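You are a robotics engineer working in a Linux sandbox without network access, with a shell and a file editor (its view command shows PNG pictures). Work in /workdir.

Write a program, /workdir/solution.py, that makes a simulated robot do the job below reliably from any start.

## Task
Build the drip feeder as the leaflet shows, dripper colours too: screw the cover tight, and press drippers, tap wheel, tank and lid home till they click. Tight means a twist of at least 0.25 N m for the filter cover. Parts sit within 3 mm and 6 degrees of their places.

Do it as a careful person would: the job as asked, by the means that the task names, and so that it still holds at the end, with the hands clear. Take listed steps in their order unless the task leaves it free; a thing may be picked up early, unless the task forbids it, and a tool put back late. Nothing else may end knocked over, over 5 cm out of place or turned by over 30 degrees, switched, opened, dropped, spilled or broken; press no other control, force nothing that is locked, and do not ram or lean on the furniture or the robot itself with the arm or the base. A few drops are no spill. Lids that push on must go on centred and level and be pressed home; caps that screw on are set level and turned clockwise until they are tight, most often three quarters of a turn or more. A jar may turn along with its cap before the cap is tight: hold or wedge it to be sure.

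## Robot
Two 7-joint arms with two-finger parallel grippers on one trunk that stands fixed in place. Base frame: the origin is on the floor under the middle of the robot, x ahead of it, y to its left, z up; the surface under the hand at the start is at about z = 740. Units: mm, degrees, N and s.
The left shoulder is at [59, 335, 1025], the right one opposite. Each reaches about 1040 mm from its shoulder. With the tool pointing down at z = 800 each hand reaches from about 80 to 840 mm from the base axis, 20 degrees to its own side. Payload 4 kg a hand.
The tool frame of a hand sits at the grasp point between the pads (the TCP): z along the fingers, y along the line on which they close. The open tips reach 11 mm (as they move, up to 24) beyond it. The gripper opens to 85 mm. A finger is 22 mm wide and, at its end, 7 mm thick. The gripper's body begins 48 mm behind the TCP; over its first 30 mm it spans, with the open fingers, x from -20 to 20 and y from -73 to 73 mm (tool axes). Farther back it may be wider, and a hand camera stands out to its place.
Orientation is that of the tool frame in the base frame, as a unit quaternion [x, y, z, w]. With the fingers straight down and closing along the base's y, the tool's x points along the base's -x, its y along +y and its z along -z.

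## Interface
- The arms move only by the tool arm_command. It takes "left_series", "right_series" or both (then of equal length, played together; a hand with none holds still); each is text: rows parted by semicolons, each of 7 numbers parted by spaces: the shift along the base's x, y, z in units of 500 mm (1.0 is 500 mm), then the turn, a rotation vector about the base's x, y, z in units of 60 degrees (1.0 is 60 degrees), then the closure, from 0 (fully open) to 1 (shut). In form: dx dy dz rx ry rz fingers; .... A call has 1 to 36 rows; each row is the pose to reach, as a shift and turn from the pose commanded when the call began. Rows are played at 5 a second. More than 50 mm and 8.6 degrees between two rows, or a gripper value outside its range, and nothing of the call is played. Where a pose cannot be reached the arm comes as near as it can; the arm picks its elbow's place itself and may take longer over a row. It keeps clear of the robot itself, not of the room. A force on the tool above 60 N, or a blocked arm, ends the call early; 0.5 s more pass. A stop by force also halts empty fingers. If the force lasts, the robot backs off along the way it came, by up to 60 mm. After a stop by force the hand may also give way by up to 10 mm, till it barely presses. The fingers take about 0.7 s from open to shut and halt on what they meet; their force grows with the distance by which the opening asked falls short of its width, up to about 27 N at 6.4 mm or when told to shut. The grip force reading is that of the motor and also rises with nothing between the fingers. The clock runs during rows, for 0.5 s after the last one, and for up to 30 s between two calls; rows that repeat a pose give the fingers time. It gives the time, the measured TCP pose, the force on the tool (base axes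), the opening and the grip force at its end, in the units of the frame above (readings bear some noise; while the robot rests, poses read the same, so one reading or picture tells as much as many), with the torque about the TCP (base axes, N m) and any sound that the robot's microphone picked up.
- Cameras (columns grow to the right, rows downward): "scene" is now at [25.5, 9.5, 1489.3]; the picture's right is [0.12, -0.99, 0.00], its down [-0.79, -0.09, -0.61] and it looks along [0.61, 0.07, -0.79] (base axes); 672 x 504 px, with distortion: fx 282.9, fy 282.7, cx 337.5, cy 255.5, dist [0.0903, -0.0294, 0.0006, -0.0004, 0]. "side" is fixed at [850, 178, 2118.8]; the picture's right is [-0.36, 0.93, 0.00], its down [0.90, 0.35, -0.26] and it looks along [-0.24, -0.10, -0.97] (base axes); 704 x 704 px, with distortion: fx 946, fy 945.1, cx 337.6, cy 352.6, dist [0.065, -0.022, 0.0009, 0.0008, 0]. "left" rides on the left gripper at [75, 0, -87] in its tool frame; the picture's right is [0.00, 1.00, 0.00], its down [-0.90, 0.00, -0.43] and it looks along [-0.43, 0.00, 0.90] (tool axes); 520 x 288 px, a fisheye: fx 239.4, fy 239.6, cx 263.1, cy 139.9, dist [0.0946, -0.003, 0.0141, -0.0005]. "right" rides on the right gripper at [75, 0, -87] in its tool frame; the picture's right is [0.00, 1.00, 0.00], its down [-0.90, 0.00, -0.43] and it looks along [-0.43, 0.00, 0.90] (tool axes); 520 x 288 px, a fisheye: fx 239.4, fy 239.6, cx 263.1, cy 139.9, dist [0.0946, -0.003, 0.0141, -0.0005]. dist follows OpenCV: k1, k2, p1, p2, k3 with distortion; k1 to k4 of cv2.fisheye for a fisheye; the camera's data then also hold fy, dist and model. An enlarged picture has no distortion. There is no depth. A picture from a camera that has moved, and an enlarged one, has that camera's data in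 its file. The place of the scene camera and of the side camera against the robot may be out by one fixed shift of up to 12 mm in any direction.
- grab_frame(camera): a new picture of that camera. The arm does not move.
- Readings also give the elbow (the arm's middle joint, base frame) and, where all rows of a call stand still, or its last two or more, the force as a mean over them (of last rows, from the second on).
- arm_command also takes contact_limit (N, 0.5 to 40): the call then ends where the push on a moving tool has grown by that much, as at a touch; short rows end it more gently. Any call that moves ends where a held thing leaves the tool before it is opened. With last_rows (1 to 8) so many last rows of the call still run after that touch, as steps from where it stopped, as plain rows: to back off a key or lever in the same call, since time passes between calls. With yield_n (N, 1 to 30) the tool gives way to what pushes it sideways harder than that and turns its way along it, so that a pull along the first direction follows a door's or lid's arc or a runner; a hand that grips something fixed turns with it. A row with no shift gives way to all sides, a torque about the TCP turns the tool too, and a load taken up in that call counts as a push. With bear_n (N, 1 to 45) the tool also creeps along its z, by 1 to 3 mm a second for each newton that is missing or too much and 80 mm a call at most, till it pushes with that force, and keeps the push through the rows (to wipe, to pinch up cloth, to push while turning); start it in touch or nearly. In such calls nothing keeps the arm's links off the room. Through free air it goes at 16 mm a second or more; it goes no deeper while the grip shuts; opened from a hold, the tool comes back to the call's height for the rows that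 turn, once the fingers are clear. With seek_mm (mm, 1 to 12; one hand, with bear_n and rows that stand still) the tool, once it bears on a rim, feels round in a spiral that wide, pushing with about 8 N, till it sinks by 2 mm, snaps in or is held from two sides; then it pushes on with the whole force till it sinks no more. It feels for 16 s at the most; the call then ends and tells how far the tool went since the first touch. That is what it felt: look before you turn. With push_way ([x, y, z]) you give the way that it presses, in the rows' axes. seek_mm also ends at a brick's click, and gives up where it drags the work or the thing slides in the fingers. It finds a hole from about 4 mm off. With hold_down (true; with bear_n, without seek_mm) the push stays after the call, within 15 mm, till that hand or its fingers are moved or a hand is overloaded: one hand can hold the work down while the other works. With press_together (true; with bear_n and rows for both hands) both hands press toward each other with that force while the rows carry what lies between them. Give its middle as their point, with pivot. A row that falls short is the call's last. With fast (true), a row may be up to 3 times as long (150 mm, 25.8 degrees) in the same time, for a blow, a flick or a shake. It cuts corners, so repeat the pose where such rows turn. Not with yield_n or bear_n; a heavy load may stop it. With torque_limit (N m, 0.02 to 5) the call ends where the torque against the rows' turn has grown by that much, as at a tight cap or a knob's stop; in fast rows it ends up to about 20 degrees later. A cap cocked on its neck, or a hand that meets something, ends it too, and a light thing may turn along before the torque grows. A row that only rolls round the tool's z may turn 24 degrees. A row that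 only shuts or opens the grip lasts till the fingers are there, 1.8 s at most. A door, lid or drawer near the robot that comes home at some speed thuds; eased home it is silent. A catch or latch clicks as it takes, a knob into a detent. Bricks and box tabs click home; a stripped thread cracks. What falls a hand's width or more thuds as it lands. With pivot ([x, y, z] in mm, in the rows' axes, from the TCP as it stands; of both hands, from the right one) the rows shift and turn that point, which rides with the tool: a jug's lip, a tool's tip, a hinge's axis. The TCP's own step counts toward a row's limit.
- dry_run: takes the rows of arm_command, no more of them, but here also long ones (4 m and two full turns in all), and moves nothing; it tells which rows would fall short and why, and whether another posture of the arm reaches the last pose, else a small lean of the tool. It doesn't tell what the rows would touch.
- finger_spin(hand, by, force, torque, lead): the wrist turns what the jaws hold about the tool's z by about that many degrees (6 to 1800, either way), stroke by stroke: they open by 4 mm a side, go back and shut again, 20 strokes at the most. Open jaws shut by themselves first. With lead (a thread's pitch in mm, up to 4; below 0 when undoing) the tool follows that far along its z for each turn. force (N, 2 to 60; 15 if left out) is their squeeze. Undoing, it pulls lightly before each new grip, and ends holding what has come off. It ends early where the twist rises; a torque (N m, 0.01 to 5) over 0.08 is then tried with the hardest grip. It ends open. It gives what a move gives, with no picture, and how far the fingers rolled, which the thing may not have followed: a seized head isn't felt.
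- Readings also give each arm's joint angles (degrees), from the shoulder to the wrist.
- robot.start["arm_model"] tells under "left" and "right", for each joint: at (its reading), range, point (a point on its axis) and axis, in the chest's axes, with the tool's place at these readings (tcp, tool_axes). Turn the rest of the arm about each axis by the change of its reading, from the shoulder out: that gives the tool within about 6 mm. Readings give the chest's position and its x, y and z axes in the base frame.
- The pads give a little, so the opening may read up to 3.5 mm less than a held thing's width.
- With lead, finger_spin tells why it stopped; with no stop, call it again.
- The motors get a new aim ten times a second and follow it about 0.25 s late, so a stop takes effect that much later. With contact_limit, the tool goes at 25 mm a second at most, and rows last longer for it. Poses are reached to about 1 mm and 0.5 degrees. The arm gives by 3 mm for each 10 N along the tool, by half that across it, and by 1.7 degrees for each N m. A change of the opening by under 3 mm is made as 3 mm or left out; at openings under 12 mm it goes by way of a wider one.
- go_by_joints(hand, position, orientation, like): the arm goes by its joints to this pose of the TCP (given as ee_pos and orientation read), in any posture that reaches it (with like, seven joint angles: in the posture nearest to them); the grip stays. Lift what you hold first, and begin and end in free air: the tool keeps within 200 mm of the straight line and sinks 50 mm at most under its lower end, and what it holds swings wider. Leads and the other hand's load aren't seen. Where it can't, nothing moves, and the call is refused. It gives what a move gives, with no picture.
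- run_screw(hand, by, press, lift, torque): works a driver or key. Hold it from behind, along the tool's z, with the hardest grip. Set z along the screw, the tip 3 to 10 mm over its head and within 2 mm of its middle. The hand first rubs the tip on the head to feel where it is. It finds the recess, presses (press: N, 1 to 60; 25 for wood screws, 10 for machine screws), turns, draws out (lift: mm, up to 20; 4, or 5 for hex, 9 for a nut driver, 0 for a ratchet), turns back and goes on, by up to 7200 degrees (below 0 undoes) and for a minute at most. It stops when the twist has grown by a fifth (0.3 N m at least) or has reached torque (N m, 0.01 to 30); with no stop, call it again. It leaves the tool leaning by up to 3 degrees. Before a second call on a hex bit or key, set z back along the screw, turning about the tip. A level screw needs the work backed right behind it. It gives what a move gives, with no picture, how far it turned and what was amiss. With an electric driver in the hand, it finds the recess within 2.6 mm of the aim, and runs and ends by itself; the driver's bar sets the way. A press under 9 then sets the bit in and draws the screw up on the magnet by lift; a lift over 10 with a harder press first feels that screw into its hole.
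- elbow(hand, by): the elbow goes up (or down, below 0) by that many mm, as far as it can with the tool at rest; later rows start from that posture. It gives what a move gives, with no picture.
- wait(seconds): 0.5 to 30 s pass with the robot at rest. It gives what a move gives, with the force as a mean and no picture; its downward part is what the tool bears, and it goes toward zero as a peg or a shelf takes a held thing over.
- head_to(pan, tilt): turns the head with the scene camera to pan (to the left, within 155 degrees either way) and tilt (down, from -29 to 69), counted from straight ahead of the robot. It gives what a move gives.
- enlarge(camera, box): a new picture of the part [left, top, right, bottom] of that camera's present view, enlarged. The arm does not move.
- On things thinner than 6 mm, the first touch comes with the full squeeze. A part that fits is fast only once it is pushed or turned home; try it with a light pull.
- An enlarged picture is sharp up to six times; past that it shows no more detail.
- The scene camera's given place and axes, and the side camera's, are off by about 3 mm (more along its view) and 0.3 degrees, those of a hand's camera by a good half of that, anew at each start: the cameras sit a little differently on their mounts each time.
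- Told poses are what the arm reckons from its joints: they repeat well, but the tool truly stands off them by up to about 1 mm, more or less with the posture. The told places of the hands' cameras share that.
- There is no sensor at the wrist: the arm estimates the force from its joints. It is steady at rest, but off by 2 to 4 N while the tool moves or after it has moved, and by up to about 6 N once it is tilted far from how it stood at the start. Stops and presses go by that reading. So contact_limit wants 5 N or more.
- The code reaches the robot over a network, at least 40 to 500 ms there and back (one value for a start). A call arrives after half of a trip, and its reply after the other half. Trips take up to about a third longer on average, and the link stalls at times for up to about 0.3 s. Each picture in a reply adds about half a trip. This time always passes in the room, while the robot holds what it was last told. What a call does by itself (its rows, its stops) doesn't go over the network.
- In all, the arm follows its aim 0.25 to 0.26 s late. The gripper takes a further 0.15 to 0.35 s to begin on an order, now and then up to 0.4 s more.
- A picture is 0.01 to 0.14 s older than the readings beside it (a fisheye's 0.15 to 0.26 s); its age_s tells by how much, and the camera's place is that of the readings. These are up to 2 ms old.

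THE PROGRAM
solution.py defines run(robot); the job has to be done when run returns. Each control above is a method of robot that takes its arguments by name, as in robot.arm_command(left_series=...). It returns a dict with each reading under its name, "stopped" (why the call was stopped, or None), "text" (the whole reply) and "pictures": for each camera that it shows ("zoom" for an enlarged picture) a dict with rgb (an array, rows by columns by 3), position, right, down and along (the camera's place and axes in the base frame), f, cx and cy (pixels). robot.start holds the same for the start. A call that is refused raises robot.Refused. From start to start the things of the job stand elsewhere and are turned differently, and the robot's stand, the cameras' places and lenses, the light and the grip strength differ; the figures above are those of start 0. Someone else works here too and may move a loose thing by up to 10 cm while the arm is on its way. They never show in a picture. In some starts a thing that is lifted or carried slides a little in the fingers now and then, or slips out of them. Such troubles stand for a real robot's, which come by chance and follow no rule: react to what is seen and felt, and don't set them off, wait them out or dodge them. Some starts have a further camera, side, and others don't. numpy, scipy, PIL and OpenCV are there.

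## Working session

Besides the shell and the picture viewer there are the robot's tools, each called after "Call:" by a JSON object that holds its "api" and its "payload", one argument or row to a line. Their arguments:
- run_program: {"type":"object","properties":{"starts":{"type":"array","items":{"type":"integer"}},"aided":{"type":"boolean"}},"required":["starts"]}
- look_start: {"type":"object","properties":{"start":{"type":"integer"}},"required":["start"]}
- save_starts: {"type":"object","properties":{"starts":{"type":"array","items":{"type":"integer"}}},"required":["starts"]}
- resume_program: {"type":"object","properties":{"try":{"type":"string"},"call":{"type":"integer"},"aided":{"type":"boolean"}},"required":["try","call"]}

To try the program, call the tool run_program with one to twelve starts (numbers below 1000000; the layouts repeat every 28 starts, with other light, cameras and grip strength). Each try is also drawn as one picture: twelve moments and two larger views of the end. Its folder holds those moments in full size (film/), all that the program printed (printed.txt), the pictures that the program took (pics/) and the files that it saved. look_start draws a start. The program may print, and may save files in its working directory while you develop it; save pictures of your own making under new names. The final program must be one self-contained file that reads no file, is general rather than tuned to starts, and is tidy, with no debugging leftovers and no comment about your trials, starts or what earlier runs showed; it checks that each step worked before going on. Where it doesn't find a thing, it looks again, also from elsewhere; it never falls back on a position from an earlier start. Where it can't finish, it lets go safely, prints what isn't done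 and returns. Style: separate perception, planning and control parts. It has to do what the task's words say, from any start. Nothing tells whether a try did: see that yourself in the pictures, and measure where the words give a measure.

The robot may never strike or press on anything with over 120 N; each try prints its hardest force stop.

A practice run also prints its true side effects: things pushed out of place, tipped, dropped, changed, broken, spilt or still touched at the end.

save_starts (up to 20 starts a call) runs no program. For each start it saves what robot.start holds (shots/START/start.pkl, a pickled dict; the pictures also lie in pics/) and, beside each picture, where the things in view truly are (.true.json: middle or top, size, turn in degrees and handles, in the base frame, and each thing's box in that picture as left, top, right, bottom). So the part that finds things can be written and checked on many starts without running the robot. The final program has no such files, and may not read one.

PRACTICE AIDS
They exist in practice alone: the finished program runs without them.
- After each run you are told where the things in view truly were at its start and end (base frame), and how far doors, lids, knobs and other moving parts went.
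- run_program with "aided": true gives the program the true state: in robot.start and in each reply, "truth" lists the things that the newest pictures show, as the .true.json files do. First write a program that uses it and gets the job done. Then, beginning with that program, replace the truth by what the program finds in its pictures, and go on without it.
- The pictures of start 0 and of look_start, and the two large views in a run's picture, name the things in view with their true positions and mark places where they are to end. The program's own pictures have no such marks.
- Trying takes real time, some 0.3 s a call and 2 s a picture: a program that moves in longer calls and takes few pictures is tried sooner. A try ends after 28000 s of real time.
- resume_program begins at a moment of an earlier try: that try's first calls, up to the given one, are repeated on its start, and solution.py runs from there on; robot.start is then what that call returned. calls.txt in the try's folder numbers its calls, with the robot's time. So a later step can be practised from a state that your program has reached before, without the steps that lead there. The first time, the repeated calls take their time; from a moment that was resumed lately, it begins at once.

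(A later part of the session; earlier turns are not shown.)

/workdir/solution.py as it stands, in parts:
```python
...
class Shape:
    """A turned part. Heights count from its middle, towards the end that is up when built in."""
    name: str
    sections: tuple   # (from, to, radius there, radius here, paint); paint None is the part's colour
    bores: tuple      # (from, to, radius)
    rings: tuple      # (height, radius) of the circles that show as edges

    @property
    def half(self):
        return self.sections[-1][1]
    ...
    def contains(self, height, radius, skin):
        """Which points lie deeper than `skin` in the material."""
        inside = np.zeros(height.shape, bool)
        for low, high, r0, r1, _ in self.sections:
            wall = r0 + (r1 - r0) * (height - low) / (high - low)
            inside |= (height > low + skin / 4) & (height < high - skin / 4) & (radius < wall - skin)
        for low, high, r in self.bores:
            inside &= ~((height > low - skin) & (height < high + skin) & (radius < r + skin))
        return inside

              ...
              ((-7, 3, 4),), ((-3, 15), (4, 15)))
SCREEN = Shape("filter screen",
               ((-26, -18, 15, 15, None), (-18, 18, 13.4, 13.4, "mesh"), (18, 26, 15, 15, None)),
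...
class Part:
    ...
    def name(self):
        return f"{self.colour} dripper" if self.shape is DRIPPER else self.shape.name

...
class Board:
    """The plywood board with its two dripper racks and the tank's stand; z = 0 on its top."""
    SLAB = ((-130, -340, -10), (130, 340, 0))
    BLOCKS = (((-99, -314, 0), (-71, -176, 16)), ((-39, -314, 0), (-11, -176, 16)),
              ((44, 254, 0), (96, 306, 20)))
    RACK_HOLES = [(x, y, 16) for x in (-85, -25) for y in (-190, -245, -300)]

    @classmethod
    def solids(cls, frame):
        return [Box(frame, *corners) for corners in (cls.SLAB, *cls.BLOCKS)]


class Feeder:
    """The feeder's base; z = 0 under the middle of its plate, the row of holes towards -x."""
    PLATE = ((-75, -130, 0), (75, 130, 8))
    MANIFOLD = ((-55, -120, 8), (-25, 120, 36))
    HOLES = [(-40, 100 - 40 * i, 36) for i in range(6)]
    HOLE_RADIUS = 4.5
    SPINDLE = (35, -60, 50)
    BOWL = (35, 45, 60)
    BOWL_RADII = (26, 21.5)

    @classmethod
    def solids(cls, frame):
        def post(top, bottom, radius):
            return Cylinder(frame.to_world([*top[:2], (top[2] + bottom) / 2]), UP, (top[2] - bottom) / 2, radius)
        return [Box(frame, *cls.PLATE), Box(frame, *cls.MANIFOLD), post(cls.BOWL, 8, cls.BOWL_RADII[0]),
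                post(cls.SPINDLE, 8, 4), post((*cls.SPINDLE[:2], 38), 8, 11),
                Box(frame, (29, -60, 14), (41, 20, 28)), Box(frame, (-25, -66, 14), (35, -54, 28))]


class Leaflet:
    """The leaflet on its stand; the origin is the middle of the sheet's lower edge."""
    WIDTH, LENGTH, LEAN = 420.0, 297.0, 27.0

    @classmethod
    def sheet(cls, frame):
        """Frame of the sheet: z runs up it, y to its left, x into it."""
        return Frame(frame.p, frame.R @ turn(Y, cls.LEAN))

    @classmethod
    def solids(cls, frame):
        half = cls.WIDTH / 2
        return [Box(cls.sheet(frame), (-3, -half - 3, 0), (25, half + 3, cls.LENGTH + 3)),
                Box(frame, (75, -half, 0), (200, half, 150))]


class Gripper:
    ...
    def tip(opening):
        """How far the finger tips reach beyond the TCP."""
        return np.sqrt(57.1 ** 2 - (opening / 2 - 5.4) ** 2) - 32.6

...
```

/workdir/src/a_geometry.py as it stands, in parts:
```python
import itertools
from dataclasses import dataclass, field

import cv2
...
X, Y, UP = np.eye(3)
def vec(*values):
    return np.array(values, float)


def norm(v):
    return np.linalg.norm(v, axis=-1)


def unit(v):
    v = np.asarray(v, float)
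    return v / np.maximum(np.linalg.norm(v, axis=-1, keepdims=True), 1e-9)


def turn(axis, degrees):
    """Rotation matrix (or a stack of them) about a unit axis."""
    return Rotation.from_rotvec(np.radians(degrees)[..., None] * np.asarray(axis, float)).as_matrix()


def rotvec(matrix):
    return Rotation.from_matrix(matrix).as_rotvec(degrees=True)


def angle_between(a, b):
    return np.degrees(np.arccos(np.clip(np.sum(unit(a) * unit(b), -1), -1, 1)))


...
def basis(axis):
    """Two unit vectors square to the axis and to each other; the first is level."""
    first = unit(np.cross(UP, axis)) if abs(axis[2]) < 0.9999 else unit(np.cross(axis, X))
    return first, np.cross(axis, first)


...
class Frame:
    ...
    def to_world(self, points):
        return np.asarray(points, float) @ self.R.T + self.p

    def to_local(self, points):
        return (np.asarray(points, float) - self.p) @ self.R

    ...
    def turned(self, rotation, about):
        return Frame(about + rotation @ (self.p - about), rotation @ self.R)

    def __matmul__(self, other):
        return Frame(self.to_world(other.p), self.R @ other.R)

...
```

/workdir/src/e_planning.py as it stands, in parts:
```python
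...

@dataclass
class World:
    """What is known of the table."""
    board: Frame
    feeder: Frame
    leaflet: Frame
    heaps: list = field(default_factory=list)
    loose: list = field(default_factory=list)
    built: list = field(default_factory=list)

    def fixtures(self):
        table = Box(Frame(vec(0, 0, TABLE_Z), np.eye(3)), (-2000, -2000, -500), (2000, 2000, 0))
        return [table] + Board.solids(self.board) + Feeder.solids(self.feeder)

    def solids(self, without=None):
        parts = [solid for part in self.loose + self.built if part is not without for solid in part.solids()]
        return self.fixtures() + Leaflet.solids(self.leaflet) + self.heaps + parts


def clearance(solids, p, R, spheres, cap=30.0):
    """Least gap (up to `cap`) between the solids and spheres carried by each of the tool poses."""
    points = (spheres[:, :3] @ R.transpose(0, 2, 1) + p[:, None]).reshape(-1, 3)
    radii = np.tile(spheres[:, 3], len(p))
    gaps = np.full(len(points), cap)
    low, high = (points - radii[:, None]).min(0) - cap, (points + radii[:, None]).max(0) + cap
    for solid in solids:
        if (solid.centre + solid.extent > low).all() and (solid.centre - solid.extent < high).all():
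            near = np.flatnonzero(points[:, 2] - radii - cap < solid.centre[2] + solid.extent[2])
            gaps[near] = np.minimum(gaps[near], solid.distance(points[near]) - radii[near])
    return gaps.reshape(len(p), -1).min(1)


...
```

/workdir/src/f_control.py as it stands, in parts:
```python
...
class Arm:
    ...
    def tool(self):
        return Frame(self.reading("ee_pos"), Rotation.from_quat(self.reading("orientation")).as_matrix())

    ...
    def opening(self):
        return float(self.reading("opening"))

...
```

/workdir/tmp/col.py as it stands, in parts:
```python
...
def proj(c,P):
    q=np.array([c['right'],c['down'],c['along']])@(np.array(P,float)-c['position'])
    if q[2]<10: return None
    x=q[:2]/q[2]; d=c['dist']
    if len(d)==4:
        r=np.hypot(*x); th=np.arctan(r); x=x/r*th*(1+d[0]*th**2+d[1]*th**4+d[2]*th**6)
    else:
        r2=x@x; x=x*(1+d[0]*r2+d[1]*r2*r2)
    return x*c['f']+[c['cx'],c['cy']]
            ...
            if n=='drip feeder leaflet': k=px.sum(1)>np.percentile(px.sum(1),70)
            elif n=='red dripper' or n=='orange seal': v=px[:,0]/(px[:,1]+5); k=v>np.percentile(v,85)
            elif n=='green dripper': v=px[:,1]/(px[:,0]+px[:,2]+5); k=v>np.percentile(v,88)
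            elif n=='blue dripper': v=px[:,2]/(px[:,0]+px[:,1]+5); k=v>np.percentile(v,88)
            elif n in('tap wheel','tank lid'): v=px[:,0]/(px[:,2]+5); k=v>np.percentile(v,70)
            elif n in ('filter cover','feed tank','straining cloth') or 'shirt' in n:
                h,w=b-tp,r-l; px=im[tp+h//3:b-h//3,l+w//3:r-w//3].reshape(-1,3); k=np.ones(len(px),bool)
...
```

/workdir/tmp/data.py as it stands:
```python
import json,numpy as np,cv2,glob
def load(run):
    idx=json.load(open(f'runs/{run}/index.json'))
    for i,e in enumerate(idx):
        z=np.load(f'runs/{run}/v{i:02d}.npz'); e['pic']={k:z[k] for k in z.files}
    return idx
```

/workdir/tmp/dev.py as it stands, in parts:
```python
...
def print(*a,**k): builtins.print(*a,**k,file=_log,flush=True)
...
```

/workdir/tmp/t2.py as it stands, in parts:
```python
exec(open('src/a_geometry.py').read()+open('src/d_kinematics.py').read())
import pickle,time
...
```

View /workdir/tmp/m1.png

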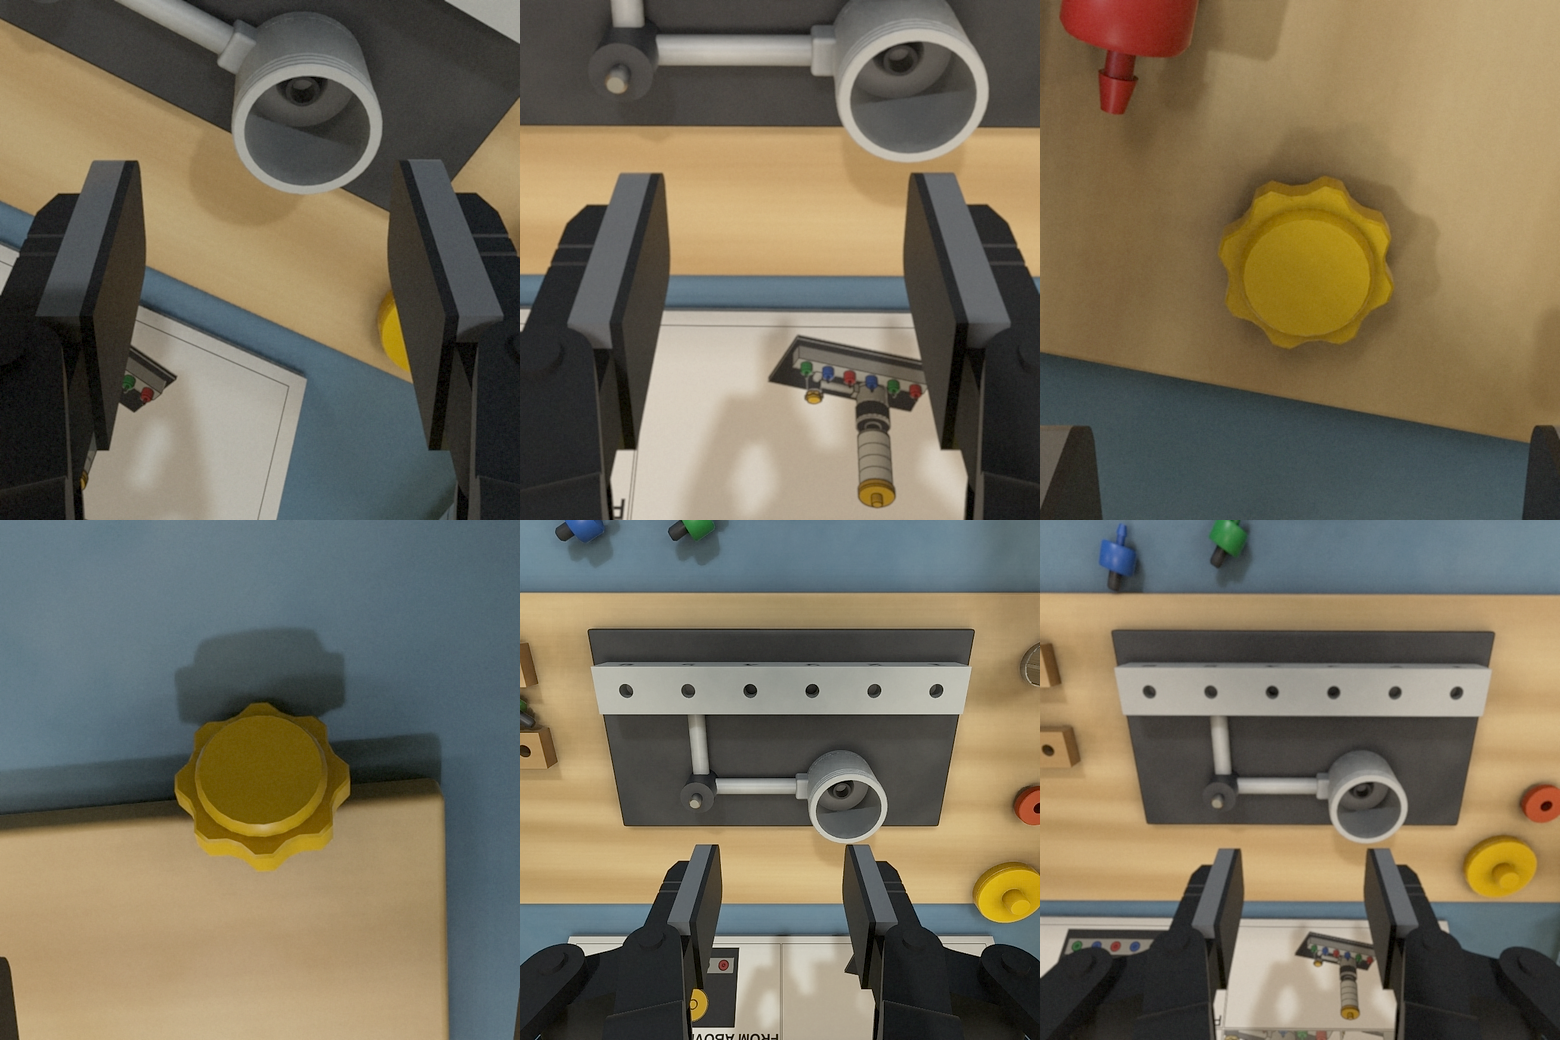

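```bash
cd /workdir
python3 - <<'E'
import re
s=open('src/a_geometry.py').read()
s=s.replace("from dataclasses import dataclass, field\n","from dataclasses import dataclass, field, replace\nfrom functools import cached_property\n")
s=s.replace('''@dataclass
class Frame:''','''def circle(centre, axis, radius, count):
    """Points on a circle and the circle's direction at each."""
    first, second = basis(axis)
    angles = (np.arange(count)[:, None] + 0.5) * 2 * np.pi / count
    return (centre + radius * (np.cos(angles) * first + np.sin(angles) * second),
            np.cos(angles) * second - np.sin(angles) * first)


def segment(start, end, spacing):
    """Points along a line and its direction at each."""
    count = max(int(norm(end - start) / spacing), 1)
    shares = (np.arange(count)[:, None] + 0.5) / count
    return start + shares * (end - start), np.tile(unit(end - start), (count, 1))


def join(curves):
    return tuple(np.vstack(column) for column in zip(*curves))


@dataclass
class Frame:''')
s=s.replace('''    def __matmul__''','''    def moved(self, motion):
        return motion @ self

    def __matmul__''')
open('src/a_geometry.py','w').write(s)
E
cat > src/b_models.py <<'E'


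# ----------------------------------------------------------------------------------------
# Models: solids, the kit's parts, the fixtures and the gripper
# ----------------------------------------------------------------------------------------

TABLE_Z, BOARD_Z = 740.0, 750.0


def box_distance(excess):
    return norm(np.maximum(excess, 0)) + np.minimum(excess.max(-1), 0)


class Cylinder:
    def __init__(self, centre, axis, half, radius):
        self.centre, self.axis, self.half, self.radius = centre, axis, half, radius
        self.extent = half * np.abs(axis) + radius * np.sqrt(np.maximum(1 - axis ** 2, 0))

    def distance(self, points):
        offset = points - self.centre
        height = offset @ self.axis
        radius = np.sqrt(np.maximum((offset ** 2).sum(-1) - height ** 2, 0))
        return box_distance(np.stack([radius - self.radius, np.abs(height) - self.half], -1))

    def corners(self):
        return np.vstack([circle(self.centre + h * self.axis, self.axis, self.radius, 16)[0]
                          for h in (-self.half, self.half)])


class Box:
    SIGNS = np.array(list(itertools.product((-1, 1), repeat=3)))

    def __init__(self, frame, low, high):
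        self.half = (vec(*high) - low) / 2
        self.centre, self.R = frame.to_world(self.half + low), frame.R
        self.extent = np.abs(self.R) @ self.half

    def distance(self, points):
        return box_distance(np.abs((points - self.centre) @ self.R) - self.half)

    def corners(self):
        return self.centre + (self.SIGNS * self.half) @ self.R.T

    def edges(self, spacing):
        corners = self.corners()
        return [segment(corners[a], corners[b], spacing) for a, b in itertools.combinations(range(8), 2)
                if a ^ b in (1, 2, 4)]


class Heap:
    """Crumpled cloth, known by the signed distance to its outline on a grid over the table."""
    HEIGHT = 70.0

    def __init__(self, origin, cell, outline_distance):
        self.origin, self.cell, self.outline_distance = origin, cell, outline_distance
        self.extent = vec(*outline_distance.shape, self.HEIGHT / cell) * cell / 2
        self.centre = vec(*origin, TABLE_Z) + self.extent

    def distance(self, points):
        cells = (points[:, :2] - self.origin).T / self.cell
        outside = ndimage.map_coordinates(self.outline_distance, cells, order=1, mode="nearest")
        return np.maximum(outside, 0.7 * (points[:, 2] - TABLE_Z - np.clip(8 - outside, 0, self.HEIGHT)))


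@dataclass(frozen=True, eq=False)
class Shape:
    """A turned part. Heights count from its middle, towards the end that is up when built in."""
    name: str
    sections: tuple   # (from, to, radius at from, radius at to, paint); paint None is the part's colour
    bores: tuple      # (from, to, radius)
    rings: tuple      # (height, radius) of the circles that show as edges
    peg: float = 0.0  # how much of it is in a hole when it stands upright

    @property
    def half(self):
        return self.sections[-1][1]

    @property
    def radius(self):
        return max(max(section[2:4]) for section in self.sections)

    def contains(self, height, radius, skin):
        """Which points lie deeper than `skin` in the material."""
        inside = np.zeros(height.shape, bool)
        for low, high, r0, r1, _ in self.sections:
            wall = r0 + (r1 - r0) * (height - low) / (high - low)
            inside |= (height > low + skin / 4) & (height < high - skin / 4) & (radius < wall - skin)
        for low, high, r in self.bores:
            inside &= ~((height > low - skin) & (height < high + skin) & (radius < r + skin))
        return inside


DRIPPER = Shape("dripper",
                ((-19.5, -18.3, 2.9, 4, "black"), (-18.3, -7.5, 4, 4, "black"), (-7.5, 8.5, 10.5, 10.5, None),
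                 (8.5, 13.8, 2.4, 2.4, None), (13.8, 19.5, 3.3, 2, None)),
                (), ((-19.5, 2.9), (-7.3, 10.3), (8.3, 10.3), (19.5, 2)), peg=12)
WHEEL = Shape("tap wheel",
              ((-7, -3, 11, 11, None), (-3, 4, 15, 15, None), (4, 7, 12, 11.3, None)),
              ((-7, 3, 4),), ((-7, 4), (-7, 11), (-3, 15), (4, 15), (7, 11.3)))
SCREEN = Shape("filter screen",
               ((-26, -18, 15, 15, None), (-18, 18, 13.4, 13.4, "mesh"), (18, 26, 15, 15, None)),
               ((-26, 26, 11),), ((-26, 14.9), (-26, 11), (-18, 14.9), (18, 14.9), (26, 14.9), (26, 11)))
SEAL = Shape("orange seal",
             ((-6.5, -5, 9.2, 10.2, None), (-5, -1.5, 10.2, 10.2, None), (-1.5, 6.5, 16, 16, None)),
             ((-6.5, 6.5, 5),), ((-6.5, 5), (-6.5, 9.2), (-1.4, 15.9), (6.4, 15.9), (6.5, 5)))
COVER = Shape("filter cover",
              ((-24.5, 8, 29.3, 29.3, None), (8, 11.5, 28.8, 28.8, None), (11.5, 24.5, 13, 13, None)),
              ((-24.5, 8, 26.5), (10, 24.5, 8)), ((-24.5, 29.2), (11.3, 28.6), (24.4, 12.8), (24.5, 9)))
TANK = Shape("feed tank",
             ((-59.5, -47.5, 6.8, 6.8, None), (-47.5, -40.5, 10, 27, None), (-40.5, 59.5, 27, 27, None)),
             ((-38, 59.5, 25.5),), ((-59.5, 6.2), (-40.5, 27), (59.5, 27)), peg=12)
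LID = Shape("tank lid",
            ((-13, -1, 30, 30, None), (-1, 13, 8.8, 8.8, None)),
            ((-13, -4, 27.5),), ((-13, 30), (-1.2, 29.8), (12.8, 8.6)))

COLOURS = {WHEEL: "yellow", SCREEN: "white", SEAL: "orange", COVER: "black", TANK: "white", LID: "yellow"}
DRIPPER_COLOURS = ("red", "green", "blue")


@dataclass(eq=False)
class Part:
    shape: Shape
    colour: str
    centre: np.ndarray
    axis: np.ndarray
    score: float = 0.0

    @property
    def name(self):
        return f"{self.colour} dripper" if self.shape is DRIPPER else self.shape.name

    def at(self, height):
        return self.centre + height * self.axis

    def moved(self, motion):
        return replace(self, centre=motion.to_world(self.centre), axis=motion.R @ self.axis)

    def solids(self):
        return [Cylinder(self.at((low + high) / 2), self.axis, (high - low) / 2, max(r0, r1))
                for low, high, r0, r1, _ in self.shape.sections]

    def hulls(self):
        """For each section, points whose convex hull it is."""
        ring = circle(0, self.axis, 1, 24)[0]
        return [np.vstack([self.at(low) + r0 * ring, self.at(high) + r1 * ring])
                for low, high, r0, r1, _ in self.shape.sections]

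    def patches(self, eye):
        """Convex patches and their paints, in the order in which to paint them."""
        level = (eye - self.centre) @ self.axis
        patches = [(abs(level - (low + high) / 2), hull, paint or self.colour)
                   for hull, (low, high, _, _, paint) in zip(self.hulls(), self.shape.sections)]
        patches = [patch[1:] for patch in sorted(patches, key=lambda patch: -patch[0])]
        end = np.sign(level) * self.shape.half
        return patches + [(circle(self.at(end), self.axis, r, 16)[0], "hollow")
                          for low, high, r in self.shape.bores if end in (low, high) and abs(level) > abs(end)]

    def outline(self, eye):
        """Points and directions of the edges and limbs that the part itself does not hide."""
        shape = self.shape
        spacing = shape.radius / 8
        curves = [circle(self.at(h), self.axis, r, max(int(5 * r / spacing), 8)) for h, r in shape.rings]
        level = (eye - self.centre) @ self.axis
        outward = eye - self.at(level)
        for low, high, r0, r1, _ in shape.sections:
            facing = (r0 + (r1 - r0) * (level - low) / (high - low)) / max(norm(outward), 1e-6)
            if abs(facing) < 0.97 and high - low > 3:
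                for side in (-1, 1):
                    way = facing * unit(outward) + side * np.sqrt(1 - facing ** 2) * np.cross(self.axis, unit(outward))
                    curves.append(segment(self.at(low) + r0 * way, self.at(high) + r1 * way, spacing))
        points, directions = join(curves)
        steps = np.geomspace(0.7, 2 * np.hypot(shape.half, shape.radius), 28)
        along = points[:, None] - self.centre + steps[:, None] * unit(eye - points)[:, None]
        height = along @ self.axis
        shown = ~shape.contains(height, norm(along - height[..., None] * self.axis), 0.2).any(1)
        return points[shown], directions[shown]


@dataclass
class Fixture:
    """A thing that stands upright and stays where it is."""
    frame: Frame
    score: float = 0.0

    @property
    def centre(self):
        return self.frame.p

    def moved(self, motion):
        return replace(self, frame=motion @ self.frame)

    def box(self, corners):
        return Box(self.frame, *corners)


class Board(Fixture):
    """The plywood board with its two dripper racks and the tank's stand; z = 0 on its top."""
    colour = "wood"
    SLAB = ((-130, -340, -10), (130, 340, 0))
    BLOCKS = (((-99, -314, 0), (-71, -176, 16)), ((-39, -314, 0), (-11, -176, 16)),
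              ((44, 254, 0), (96, 306, 20)))
    HOLES = [((x, y, 16), 4.5) for x in (-85, -25) for y in (-190, -245, -300)] + [((70, 280, 20), 7)]

    def solids(self):
        return [self.box(corners) for corners in (self.SLAB, *self.BLOCKS)]

    def patches(self, eye):
        return [(self.box(self.SLAB).corners(), "wood")]

    def outline(self, eye):
        holes = [circle(self.frame.to_world(centre), UP, radius, 8) for centre, radius in self.HOLES]
        return unhidden(*join(holes + [edge for box in self.solids() for edge in box.edges(12)]), eye, self.solids())


class Feeder(Fixture):
    """The feeder's base; z = 0 under the middle of its plate, the row of holes towards -x."""
    colour = "black"
    PLATE = ((-75, -130, 0), (75, 130, 8))
    MANIFOLD = ((-55, -120, 8), (-25, 120, 36))
    PIPES = (((29, -60, 14), (41, 20, 28)), ((-25, -66, 14), (35, -54, 28)))
    HOLES = [(-40, 100 - 40 * i, 36) for i in range(6)]
    SPINDLE = (35, -60, 50)
    BOWL = (35, 45, 60)

    def post(self, place, top, radius):
        return Cylinder(self.frame.to_world([*place[:2], (top + 8) / 2]), UP, (top - 8) / 2, radius)

    def solids(self):
        return [self.box(self.PLATE), *map(self.box, self.PIPES), self.post(self.SPINDLE, 38, 11),
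                self.post(self.SPINDLE, 50, 4), self.post(self.BOWL, 60, 26), self.box(self.MANIFOLD)]

    def patches(self, eye):
        paints = ("black", "white", "white", "black", "hollow", "hollow", "white")
        return [(solid.corners(), paint) for solid, paint in zip(self.solids(), paints)]

    def outline(self, eye):
        rounds = [(hole, 4.5, 16) for hole in self.HOLES] + [(self.BOWL, 26, 40), (self.BOWL, 21.5, 32)]
        curves = [circle(self.frame.to_world(centre), UP, radius, count) for centre, radius, count in rounds]
        curves += self.box(self.PLATE).edges(12) + self.box(self.MANIFOLD).edges(8)
        return unhidden(*join(curves), eye, self.solids())


class Leaflet(Fixture):
    """The leaflet on its stand; the origin is the middle of the sheet's lower edge."""
    colour = "white"
    WIDTH, LENGTH, LEAN = 420.0, 297.0, 27.0

    @property
    def sheet(self):
        """Frame of the sheet: z runs up it, y to its left, x into it."""
        return Frame(self.frame.p, self.frame.R @ turn(Y, self.LEAN))

    def face(self):
        return self.sheet.to_world([(0, side * self.WIDTH / 2, up * self.LENGTH)
                                    for side, up in ((1, 0), (-1, 0), (-1, 1), (1, 1))])

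    def solids(self):
        half = self.WIDTH / 2
        return [Box(self.sheet, (-3, -half - 3, 0), (25, half + 3, self.LENGTH + 3)),
                self.box(((75, -half, 0), (200, half, 150)))]

    def patches(self, eye):
        return [(self.face(), "white")]

    def outline(self, eye):
        face = self.face()
        return join([segment(a, b, 12) for a, b in zip(face, np.roll(face, 1, 0))])


def unhidden(points, directions, eye, solids):
    """The samples of an outline that none of the solids hides from the eye."""
    along = (points[:, None] + np.geomspace(1.5, 130, 26)[:, None] * unit(eye - points)[:, None]).reshape(-1, 3)
    hidden = np.zeros(len(along), bool)
    for solid in solids:
        near = np.flatnonzero((np.abs(along - solid.centre) < solid.extent).all(1))
        hidden[near] |= solid.distance(along[near]) < -0.25
    shown = ~hidden.reshape(len(points), 26).any(1)
    return points[shown], directions[shown]


@dataclass
class Gripper:
    """The gripper at a pose and an opening."""
    tool: Frame
    opening: float

    @property
    def centre(self):
        return self.tool.p

    def moved(self, motion):
        return replace(self, tool=motion @ self.tool)

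    @staticmethod
    def tip(opening):
        """How far the finger tips reach beyond the TCP."""
        return np.sqrt(57.1 ** 2 - (opening / 2 - 5.4) ** 2) - 32.6

    def solids(self):
        tip, inner = self.tip(self.opening), self.opening / 2
        finger = (((-11.5, inner - 0.5, tip - 39), (11.5, inner + 8.5, tip + 0.5)),
                  ((-14, inner + 5, tip - 60), (14, inner + 15, tip - 6)),
                  ((-20, inner - 2, -90), (20, inner + 40, tip - 39)))
        return [Box(Frame(self.tool.p, self.tool.R @ turn(UP, side)), *corners)
                for side in (0, 180) for corners in finger] + [Box(self.tool, (-22, -60, -110), (22, 60, -48))]

    def outline(self, eye):
        """The edges of the pads that the hand's camera sees against the background."""
        tip, inner = self.tip(self.opening), self.opening / 2
        lines = (((-11, inner, tip - 26), (-11, inner, tip - 5)), ((-6, inner, tip), (6, inner, tip)),
                 ((10.2, inner + 1.5, tip - 0.6), (10.2, inner + 6, tip - 0.6)))
        return join([segment(*self.tool.to_world(vec(1, side, 1) * ends), spacing)
                     for side in (-1, 1) for ends, spacing in zip(lines, (1, 1, 0.3))])

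    @classmethod
    def finger_spheres(cls, opening):
        """The fingers as (x, y, z, radius) in the tool frame."""
        tip, inner = cls.tip(opening), opening / 2
        pad = [(x, inner + y, tip - z, 2) for x in (-9, -4.5, 0, 4.5, 9) for y in (2, 5.3)
               for z in (2, 6.5, 12, 18, 26, 35) if abs(x) < 9 or z > 2]
        pad += [(x, inner + 3.7, tip - 3.7, 3.7) for x in (-7.3, 7.3)]
        back = [(x, inner + 10, tip - z, 4) for x in (-4, 4) for z in (10.5, 17, 24, 32)]
        knuckle = [(x, inner + y, tip - z, 8) for x in (-6, 6) for y, z in ((8, 46), (18, 48), (27, 48))]
        link = [(x, inner + 27 + share * (34 - inner), tip - 48 - share * 48, 11)
                for x in (-8, 8) for share in (0.35, 0.7, 1)]
        one = np.array(pad + back + knuckle + link, float)
        return np.vstack([one, one * vec(1, -1, 1, 1)])

    @staticmethod
    def body_spheres():
        palm = [(0, y, z, 21) for y, z in ((-12, -68), (12, -68), (-25, -88), (25, -88))]
        wrist = [(0, 0, z, r) for z, r in ((-125, 43), (-155, 46), (-190, 50), (-230, 50), (-270, 52), (-310, 56))]
        box = [(-42, y, z, 17) for y in (-8, 8) for z in (-92, -116)]
        camera = [(82, y, -102, 23) for y in (-6, 6)] + [(62, y, -148, 29) for y in (-28, 0, 28)]
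        return np.array(palm + wrist + box + camera, float)


@dataclass
class World:
    """What is known of the table."""
    board: Board
    feeder: Feeder
    leaflet: Leaflet
    heaps: list = field(default_factory=list)
    loose: list = field(default_factory=list)
    built: list = field(default_factory=list)

    def floors(self):
        table = Box(Frame(vec(0, 0, TABLE_Z), np.eye(3)), (-2000, -2000, -500), (2000, 2000, 0))
        return [table] + self.board.solids() + self.feeder.solids()

    def solids(self, without=None):
        parts = [solid for part in self.loose + self.built if part is not without for solid in part.solids()]
        return self.floors() + self.leaflet.solids() + parts

    def floor_under(self, points, margin):
        """Height of the highest floor that reaches `margin` past each point on all sides."""
        heights = np.full(len(points), TABLE_Z)
        for solid in self.floors()[1:]:
            over = solid.distance(points * vec(1, 1, 0) + UP * solid.centre[2]) < -margin
            heights[over] = np.maximum(heights[over], solid.centre[2] + solid.extent[2])
        return heights

    def rest_level(self, part):
        """The height at which the part's middle rests, here and at this attitude."""
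        points = np.vstack([hull for hull in part.hulls()] + [part.at(part.shape.half * s) for s in (-1, 1)])
        if part.axis[2] > 0.95:
            points = points[(points - part.centre) @ part.axis > part.shape.peg - part.shape.half - 0.1]
        return (self.floor_under(points, 2.5) - points[:, 2]).max() + part.centre[2]
E
cat > src/c_perception.py <<'E'


# ----------------------------------------------------------------------------------------
# Perception: pictures, paints and edges
# ----------------------------------------------------------------------------------------

# Middle and spread of each paint in (log red/green, log blue/green, log brightness).
PAINTS = {
    "table": ((-0.23, 0.10, 4.7), (0.06, 0.07, 0.6)),
    "wood": ((0.28, -0.55, 5.0), (0.09, 0.14, 0.6)),
    "cloth": ((0.14, -0.29, 4.8), (0.05, 0.05, 0.5)),
    "red": ((1.15, -0.2, 4.8), (0.3, 0.2, 0.6)),
    "orange": ((1.05, -0.9, 4.8), (0.22, 0.33, 0.6)),
    "green": ((-0.8, -0.75, 4.5), (0.25, 0.25, 0.6)),
    "blue": ((-0.48, 0.58, 4.7), (0.17, 0.17, 0.6)),
    "yellow": ((0.28, -1.85, 5.2), (0.13, 0.5, 0.5)),
    "white": ((0.02, -0.09, 5.15), (0.07, 0.08, 0.35)),
    "black": ((0.05, -0.05, 3.8), (0.08, 0.09, 0.35)),
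}
BLENDS = {"mesh": ("white", "black", "cloth")}


class View:
    """A pinhole picture and the place it was taken from."""

    def __init__(self, rgb, frame, focal, middle):
        self.rgb, self.frame, self.focal, self.middle = rgb, frame, focal, middle
        self.size = vec(*rgb.shape[1::-1])

    @classmethod
    def of(cls, picture):
        axes = Rotation.from_matrix(np.array([picture[key] for key in ("right", "down", "along")]).T)
        return cls(np.asarray(picture["rgb"]), Frame(vec(*picture["position"]), axes.as_matrix()),
                   float(picture["f"]), vec(picture["cx"], picture["cy"]))

    @classmethod
    def mosaic(cls, tiles):
        """One view out of several that were taken from the same place."""
        focal = min(tile.focal for tile in tiles)
        low = np.min([-tile.middle / tile.focal for tile in tiles], 0) * focal
        high = np.max([(tile.size - tile.middle) / tile.focal for tile in tiles], 0) * focal
        rgb = np.zeros((*(high - low).astype(int)[::-1], 3), np.uint8)
        for tile in tiles:
            scale = focal / tile.focal
            mapping = np.c_[scale * np.eye(2), -low - scale * tile.middle]
            cv2.warpAffine(tile.rgb, mapping, rgb.shape[1::-1], rgb, borderMode=cv2.BORDER_TRANSPARENT)
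        return cls(rgb, tiles[0].frame, focal, -low)

    @property
    def eye(self):
        return self.frame.p

    def project(self, points):
        local = self.frame.to_local(points)
        return local[..., :2] / np.maximum(local[..., 2:], 1) * self.focal + self.middle

    def shows(self, points, margin=0.0):
        pixels = self.project(points)
        return ((pixels > margin) & (pixels < self.size - 1 - margin)).all(-1)

    def on_level(self, pixel, z):
        ray = self.frame.R @ np.r_[(pixel - self.middle) / self.focal, 1]
        return self.eye + ray * (z - self.eye[2]) / min(ray[2], -0.05)

    def scale(self, point):
        """Pixels to a millimetre at this point."""
        return self.focal / max(self.frame.to_local(point)[2], 1)

    @cached_property
    def smooth(self):
        return cv2.GaussianBlur(self.rgb.astype(np.float32), (0, 0), 0.8)

    @cached_property
    def paints(self):
        """For each paint, how likely each pixel is to show it."""
        red, green, blue = cv2.split(np.log(self.smooth + 10))
        tones = red - green, blue - green, np.maximum(np.maximum(red, green), blue)
        odds = {name: np.square(np.square(1 / (1 + sum(np.square((tone - mean) / spread) for tone, mean, spread
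                                                       in zip(tones, *paint)) / 5))) / float(np.prod(paint[1]))
                for name, paint in PAINTS.items()}
        total = sum(odds.values()) + 1e-3
        paints = {name: value / total * self.rgb.any(2) for name, value in odds.items()}
        return paints | {name: sum(paints[one] for one in blend) for name, blend in BLENDS.items()}

    def sample(self, image, pixels):
        grid = np.atleast_3d(pixels).astype(np.float32)
        return cv2.remap(image, grid[..., 0], grid[..., 1], cv2.INTER_LINEAR, borderMode=cv2.BORDER_REPLICATE)

    def cover(self, hulls, grow=0):
        """Mask of the pixels covered by these convex hulls."""
        mask = np.zeros(self.rgb.shape[:2], np.uint8)
        for hull in hulls:
            fill_hull(mask, self.project(hull), 1)
        return cv2.dilate(mask, np.ones((2 * grow + 1,) * 2, np.uint8)) > 0

    def edge_offsets(self, pixels, normals, reach):
        """How far along each normal the nearest clear edge lies, and how strong it is."""
        steps = np.arange(-np.ceil(reach) - 1.5, np.ceil(reach) + 1.6, 0.5)
        lines = pixels[:, None] + steps[:, None] * normals[:, None]
        sideways = 1.3 * normals[:, None, ::-1] * vec(1, -1)
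        profile = sum(self.sample(self.smooth, lines + k * sideways) for k in (-1, 0, 1)) / 3
        slope = (profile[:, 4:] - profile[:, :-4]) / 2
        tone = profile.mean(1, keepdims=True)
        shading = (slope * unit(tone)).sum(-1)
        strength = np.sqrt(6 * (slope ** 2).sum(-1) - 5 * shading ** 2 + 1e-9) / (norm(tone) + 40)
        before, here, after, steps = strength[:, :-2], strength[:, 1:-1], strength[:, 2:], steps[3:-3]
        merit = np.minimum(here, 0.05 + here / 3) * np.exp(-(steps / reach) ** 2) * (here >= before) * (here > after)
        pick = np.arange(len(pixels)), merit.argmax(1)
        bend = np.minimum(before[pick] - 2 * here[pick] + after[pick], -1e-9)
        offsets = steps[pick[1]] + np.clip(0.25 * (before[pick] - after[pick]) / bend, -0.25, 0.25)
        return offsets, here[pick] * (merit[pick] > 0)


def fill_hull(canvas, pixels, value):
    corners = cv2.convexHull(np.clip(np.round(pixels * 16), -1e6, 1e6).astype(np.int32))
    cv2.fillConvexPoly(canvas, corners, value, shift=4)


def blobs(mask, least_area):
    """Middle, lower corner and upper corner of each large enough blob, largest first."""
    _, _, stats, middles = cv2.connectedComponentsWithStats(mask.astype(np.uint8))
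    order = [i for i in np.argsort(-stats[:, 4]) if i and stats[i, 4] >= least_area]
    return [(middles[i], stats[i, :2], stats[i, :2] + stats[i, 2:4]) for i in order]


# ----------------------------------------------------------------------------------------
# Perception: matching and fitting models
# ----------------------------------------------------------------------------------------

CLEAR_EDGE = 0.018


def match_paints(view, things, low, high, cell, taken=None):
    """Slide each thing, level, to where its paints fit best in a box of the picture, and score it."""
    size = np.maximum(((high - low) / cell).astype(int), 1)
    crop, images, matched = np.c_[np.eye(2), -low], {}, []

    def image(paint):
        if paint not in images:
            pixels = view.paints[paint] if taken is None else view.paints[paint] * ~taken
            images[paint] = cv2.resize(cv2.warpAffine(pixels, crop, (size * cell).astype(int)), size,
                                       interpolation=cv2.INTER_AREA)
        return images[paint]

    def overlap(paint, mask):
        return cv2.matchTemplate(image(paint), mask.astype(np.float32), cv2.TM_CCORR)

    for thing in things:
        patches = [(view.project(hull) / cell, paint) for hull, paint in thing.patches(view.eye)]
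        spread = np.vstack([pixels for pixels, _ in patches])
        origin = spread.min(0) - 3
        canvas = np.zeros(np.minimum(spread.max(0) + 4 - origin, size).astype(int)[::-1], np.uint8)
        labels = {paint: i + 1 for i, (_, paint) in enumerate(patches)}
        for pixels, paint in patches:
            fill_hull(canvas, pixels - origin, labels[paint])
        band = (cv2.dilate(canvas, np.ones((5, 5), np.uint8)) > 0) & (canvas == 0)
        masks = {paint: canvas == label for paint, label in labels.items() if paint != "hollow"}
        merit = sum(overlap(paint, mask) for paint, mask in masks.items())
        merit /= sum(mask.sum() for mask in masks.values()) + 2 * overlap(thing.colour, band) + 1
        _, score, _, at = cv2.minMaxLoc(merit)
        pixel = view.project(thing.centre) + low + (np.array(at) + 0.5 - origin) * cell - 0.5
        shift = view.on_level(pixel, thing.centre[2]) - thing.centre
        matched.append(replace(thing.moved(Frame(shift, np.eye(3))), score=score))
    return sorted(matched, key=lambda thing: -thing.score)


def visible_outline(view, thing, blockers):
    """Visible samples of an outline: points, pixels and normals in the picture."""
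    points, directions = unhidden(*thing.outline(view.eye), view.eye, blockers)
    inside = view.shows(points, 3)
    points, pixels = points[inside], view.project(points[inside])
    along = unit(view.project(points + 0.1 * directions[inside]) - pixels)
    return points, pixels, along[:, ::-1] * vec(1, -1)


def fit_edges(view, thing, spreads, reach, blockers=(), axes=np.eye(3)):
    """Move a thing till its outline lies on the picture's edges; gives it and the share that does.

    `spreads` tell how far it is expected to shift (mm) along and turn (degrees) about the axes,
    `reach` how far from the outline (pixels) edges are sought at first.
    """
    stiffness = 1 / np.square(np.r_[spreads[:3], np.radians(spreads[3:])] + 1e-5)
    total = np.zeros(6)
    for span in np.r_[reach, np.geomspace(reach, 2, 5), 2]:
        points, pixels, normals = visible_outline(view, thing, blockers)
        if len(points) < 12:
            return thing, 0.0
        offsets, strength = view.edge_offsets(pixels, normals, span)
        local = view.frame.to_local(points)
        gain = np.c_[normals, -(normals * local[:, :2]).sum(1) / local[:, 2]] * view.focal / local[:, 2:]
        gain = gain @ view.frame.R.T
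        rows = np.c_[gain @ axes, np.cross(points - thing.centre, gain) @ axes]
        trust, step = np.clip(strength / CLEAR_EDGE - 0.6, 0, 2) / 2, np.zeros(6)
        for tolerance in (span, span / 2, span / 3):
            weights = trust / (1 + ((offsets - rows @ step) / tolerance) ** 2) ** 2 / span
            step = np.linalg.solve((rows.T * weights) @ rows + np.diag(stiffness),
                                   rows.T @ (weights * offsets) - stiffness * total)
        total += step
        spin = Rotation.from_rotvec(axes @ step[3:]).as_matrix()
        thing = thing.moved(Frame(thing.centre + axes @ step[:3] - spin @ thing.centre, spin))
    return thing, float(np.mean((np.abs(offsets - rows @ step) < 1.3) & (strength > CLEAR_EDGE)))


def paint_share(view, part, blockers=()):
    """How much of what shows of a part has the paint that it should have."""
    canvas = np.zeros(view.rgb.shape[:2], np.uint8)
    patches = part.patches(view.eye)
    for label, (hull, paint) in enumerate(patches):
        fill_hull(canvas, view.project(hull), 0 if paint == "hollow" else label + 1)
    canvas[view.cover(solid.corners() for solid in blockers)] = 0
    shares = [view.paints[paint][canvas == label + 1] for label, (_, paint) in enumerate(patches) if paint != "hollow"]
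    return float(np.concatenate(shares + [[0]]).mean())


# ----------------------------------------------------------------------------------------
# Perception: finding the fixtures, the leaflet's colours and the parts
# ----------------------------------------------------------------------------------------

def find_fixture(view, kind, start, yaws, spreads):
    """The board, feeder or leaflet, sought all over a wide view."""
    found = kind(Frame(start, np.eye(3)))
    for turns, cell in ((yaws, 10), (np.arange(-3.0, 3.1), 4)):
        guesses = [found.moved(Frame(np.zeros(3), np.eye(3)).turned(turn(UP, yaw), found.centre)) for yaw in turns]
        found = match_paints(view, guesses, vec(-80, -80), view.size + 80, cell * view.scale(found.centre))[0]
    fits = [fit_edges(view, found.moved(Frame(shift, np.eye(3))), spreads, 8 * view.scale(found.centre))
            for shift in (0 * X, 6 * X, -6 * X)]
    return replace(*max(fits, key=lambda fit: fit[1])[:1], score=max(fit[1] for fit in fits))


def find_fixtures(view):
    """The board, the feeder and the leaflet in a view of the whole table."""
    def largest(paint, z):
        spots = blobs(cv2.blur(view.paints[paint], (9, 9)) > 0.5, 2000)
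        return view.on_level(spots[0][0] if spots else view.size / 2, z)

    yaws = np.arange(-40.0, 41.0, 4.0)
    board = find_fixture(view, Board, largest("wood", BOARD_Z), yaws, (20, 20, 15, 0, 0, 5))
    feeder = find_fixture(view, Feeder, board.centre, yaws, (20, 20, 3, 0, 0, 5))
    foot = largest("white", TABLE_Z + 130) - vec(65, 0, 130 + BOARD_Z - board.centre[2])
    return board, feeder, find_fixture(view, Leaflet, foot, yaws, (20, 20, 2, 0, 0, 5))


def read_colour_order(view, leaflet):
    """The dripper colours of the leaflet's view from above, left to right, or None."""
    across, up = np.meshgrid(np.arange(0, -leaflet.WIDTH / 2, -0.5), np.arange(0, leaflet.LENGTH / 3, 0.5))
    pixels = view.project(leaflet.sheet.to_world(np.stack([0 * up, across, up], -1)))
    dots = []
    for colour in DRIPPER_COLOURS:
        inked = (view.sample(view.paints[colour], pixels) > 0.4).astype(np.uint8)
        dots += [(*middle, colour) for middle, _, _ in blobs(cv2.dilate(inked, np.ones((5, 5), np.uint8)), 120)]
    for first in dots:
        row = sorted(dot for dot in dots if abs(dot[1] - first[1]) < 12)
        gaps = np.diff([dot[0] for dot in row])
        if len(row) == len(Feeder.HOLES) and gaps.max() < 1.3 * gaps.min():
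            return [dot[2] for dot in row]
    return None


def attitudes(shape):
    """Axes along which a loose part may point, each with how usual that is."""
    long = shape.half > shape.radius
    usual = {0: 1.0, 90: 1.0 if long else 0.9, 180: 0.8 if shape.peg else 0.95}
    tilts = (0, 20, 60, 75, 90, 105, 120, 180) if long else (0, 15, 30, 45, 60, 90, 130, 150, 180)
    for tilt in tilts:
        count = max(1, round(np.sin(np.radians(tilt)) * (30 if long and tilt == 90 else 16)))
        for yaw in np.arange(count) * 360 / count:
            yield turn(UP, yaw) @ turn(Y, tilt) @ UP, usual.get(tilt, 0.93)


def settle(view, world, part):
    """Slide a part along its line of sight to the lowest place where it would rest."""
    pixel, level = view.project(part.centre), TABLE_Z
    for _ in range(12):
        part = replace(part, centre=view.on_level(pixel, level))
        rest = world.rest_level(part)
        if rest < level + 0.2:
            break
        level = rest if level == TABLE_Z else min(rest, level + 5)
    return part


def refine_loose(view, world, part, blockers, reach):
    """Fit a part that rests somewhere, and score it by its edges and its paints."""
    for span in (reach, 3):
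        part = settle(view, world, part)
        part, support = fit_edges(view, part, (8, 8, 1, 8, 8, 12), span, blockers)
    sunk = abs(part.centre[2] - world.rest_level(part))
    return replace(part, score=np.sqrt(support * paint_share(view, part)) - 0.01 * min(sunk, 10))


def find_parts(view, world, shape, colour, count, taken, blockers):
    """Up to `count` loose parts of one kind outside the pixels `taken`, best first."""
    found, taken = [], taken.copy()
    middle_scale = view.scale(view.on_level(view.size / 2, BOARD_Z))
    least_area = 0.35 * (shape.radius * middle_scale) ** 2
    grain = np.ones((max(int(middle_scale * 2), 2),) * 2, np.uint8)
    tried = []
    while len(tried) < count + 6:
        mask = cv2.morphologyEx(((view.paints[colour] > 0.5) & ~taken).astype(np.uint8), cv2.MORPH_OPEN, grain)
        spots = [spot for spot in blobs(mask, least_area) if all(norm(spot[0] - old) > 2 for old in tried)
                 and norm(spot[2] - spot[1]) < 7 * np.hypot(shape.half, shape.radius) * middle_scale]
        if not spots:
            break
        tried.append(spots[0][0])
        part = fit_blob(view, world, shape, colour, spots[0], taken, blockers)
        if part is not None and part.score > LEAST_SCORE:
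            found.append(part)
            taken |= view.cover(part.hulls(), 2)
    return sorted(found, key=lambda part: -part.score)[:count]


LEAST_SCORE = 0.55


def fit_blob(view, world, shape, colour, spot, taken, blockers):
    """The best fit of a shape to one blob of its colour, if any is near enough."""
    middle, low, high = spot
    ground = view.on_level(middle, BOARD_Z + shape.radius / 2)
    ground[2] = world.floor_under(ground[None], 0)[0]
    guesses = []
    for axis, usual in attitudes(shape):
        guess = Part(shape, colour, ground, axis, usual)
        lift = max(ground[2] - hull[:, 2].min() for hull in guess.hulls()) - shape.peg * (axis[2] > 0.95)
        guesses.append(replace(guess, centre=view.on_level(middle, ground[2] + lift)))
    scale = view.scale(guesses[0].centre)
    margin = 1.7 * np.hypot(shape.half, shape.radius) * scale
    matches = match_paints(view, guesses, low - margin, high + margin, max(shape.radius * scale / 11, 1), taken)
    usual = {tuple(guess.axis): guess.score for guess in guesses}
    matches.sort(key=lambda part: -part.score * usual[tuple(part.axis)])
    picks = []
    for part in matches:
        if len(picks) < 5 and part.score > max(0.3, 0.75 * matches[0].score) \
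                and all(angle_between(part.axis, pick.axis) > 22 for pick in picks):
            picks.append(part)
    fits = [refine_loose(view, world, part, blockers, max(shape.radius * scale / 5, 3)) for part in picks]
    return max(fits, key=lambda part: part.score + 0.04 * (part.axis[2] > 0.98) - 0.04 * (part.axis[2] < -0.5),
               default=None)
E
python3 - <<'E'
s=open('/workdir/src/e_planning.py').read()
i=s.index('@dataclass\nclass World'); j=s.index('def clearance')
open('/workdir/src/e_planning.py','w').write(s[:i]+s[j:])
E
cat > tmp/lib.py <<'E'
import sys; sys.path.insert(0,'/workdir/tmp')
exec(compile(''.join(open(f).read() for f in sorted(__import__('glob').glob('/workdir/src/*.py'))),'/workdir/tmp/all.py','exec'))
open('/workdir/tmp/all.py','w').write(''.join(open(f).read() for f in sorted(__import__('glob').glob('/workdir/src/*.py'))))
from data import *; from mont import mont
import time
np.set_printoptions(precision=2,suppress=True,linewidth=170)
def draw(view,things,blockers=(),im=None,z=1):
    if im is None:
        im=np.clip((view.rgb[:,:,::-1]/255.)**.8*255,0,255).astype(np.uint8)
        im=cv2.resize(im,None,fx=z,fy=z,interpolation=cv2.INTER_CUBIC)
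    for t in things:
        _,px,_=visible_outline(view,t,blockers)
        for p in px: cv2.circle(im,tuple(np.round(((p+.5)*z-.5)*16).astype(int)),12,(255,0,255),-1,cv2.LINE_AA,4)
    return im
def tool_of(e,side): return Frame(vec(*e['read'][side+'_ee_pos']),Rotation.from_quat(e['read'][side+'_orientation']).as_matrix())
E
cat > tmp/t4.py <<'E'
from lib import *
for run in ('009_start5','009_start3'):
    D=load(run); tiles=[View.of(e['pic']) for e in D[1:8]]
    v=View.mosaic([View.of(D[0]['pic'])]); 
    wide=View.of(D[0]['pic']); s=1300/wide.focal
    big=View(cv2.resize(wide.rgb,None,fx=s,fy=s,interpolation=cv2.INTER_CUBIC),wide.frame,1300,(wide.middle+.5)*s-.5)
    v=View.mosaic([big]+tiles); print(v.size,v.focal)
    t=time.time(); v.paints; print('paints',time.time()-t)
    b,f,l=find_fixtures(v); print(time.time()-t)
    for x in (b,f,l): print(x.centre,rotvec(x.frame.R),x.score)
    print([(t['name'],t['centre']) for t in D[0]['truth'] if t['name'] in('plywood board','feeder base','drip feeder leaflet')])
    print(read_colour_order(v,l))
    im=draw(v,[b,f,l]); 
    px=v.project(np.vstack([b.solids()[0].corners(),l.face()])); lo=np.maximum(px.min(0)-150,0).astype(int); hi=(px.max(0)+150).astype(int)
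    cv2.imwrite(f'tmp/o_{run}.png',im[lo[1]:hi[1],lo[0]:hi[0]])
E
python3 tmp/t4.py
```

```text
[2213. 1667.] 1300
paints 1.05582594871521
1.5997676849365234
[1175.05 -830.11  750.28] [ -0.     0.   -16.08] 0.11616161616161616
[ 85.3  -22.27 750.13] [  0.     0.   -19.05] 0.05396825396825397
[ 819.93 -158.23  743.94] [ 0.    0.   -0.51] 0.8303571428571429
[]
['red', 'green', 'blue', 'red', 'blue', 'green']
[2066. 1556.] 1300
paints 0.65472412109375
1.167151689529419
[1136.47 -795.42  747.45] [ 0.    0.   -1.04] 0.0199501246882793
[1122.35    1.78  747.85] [  0.    -0.   -17.37] 0.32791327913279134
[793.21 -41.3  737.71] [-0.    0.    0.96] 0.6864406779661016
[]
['red', 'green', 'blue', 'red', 'blue', 'green']
```

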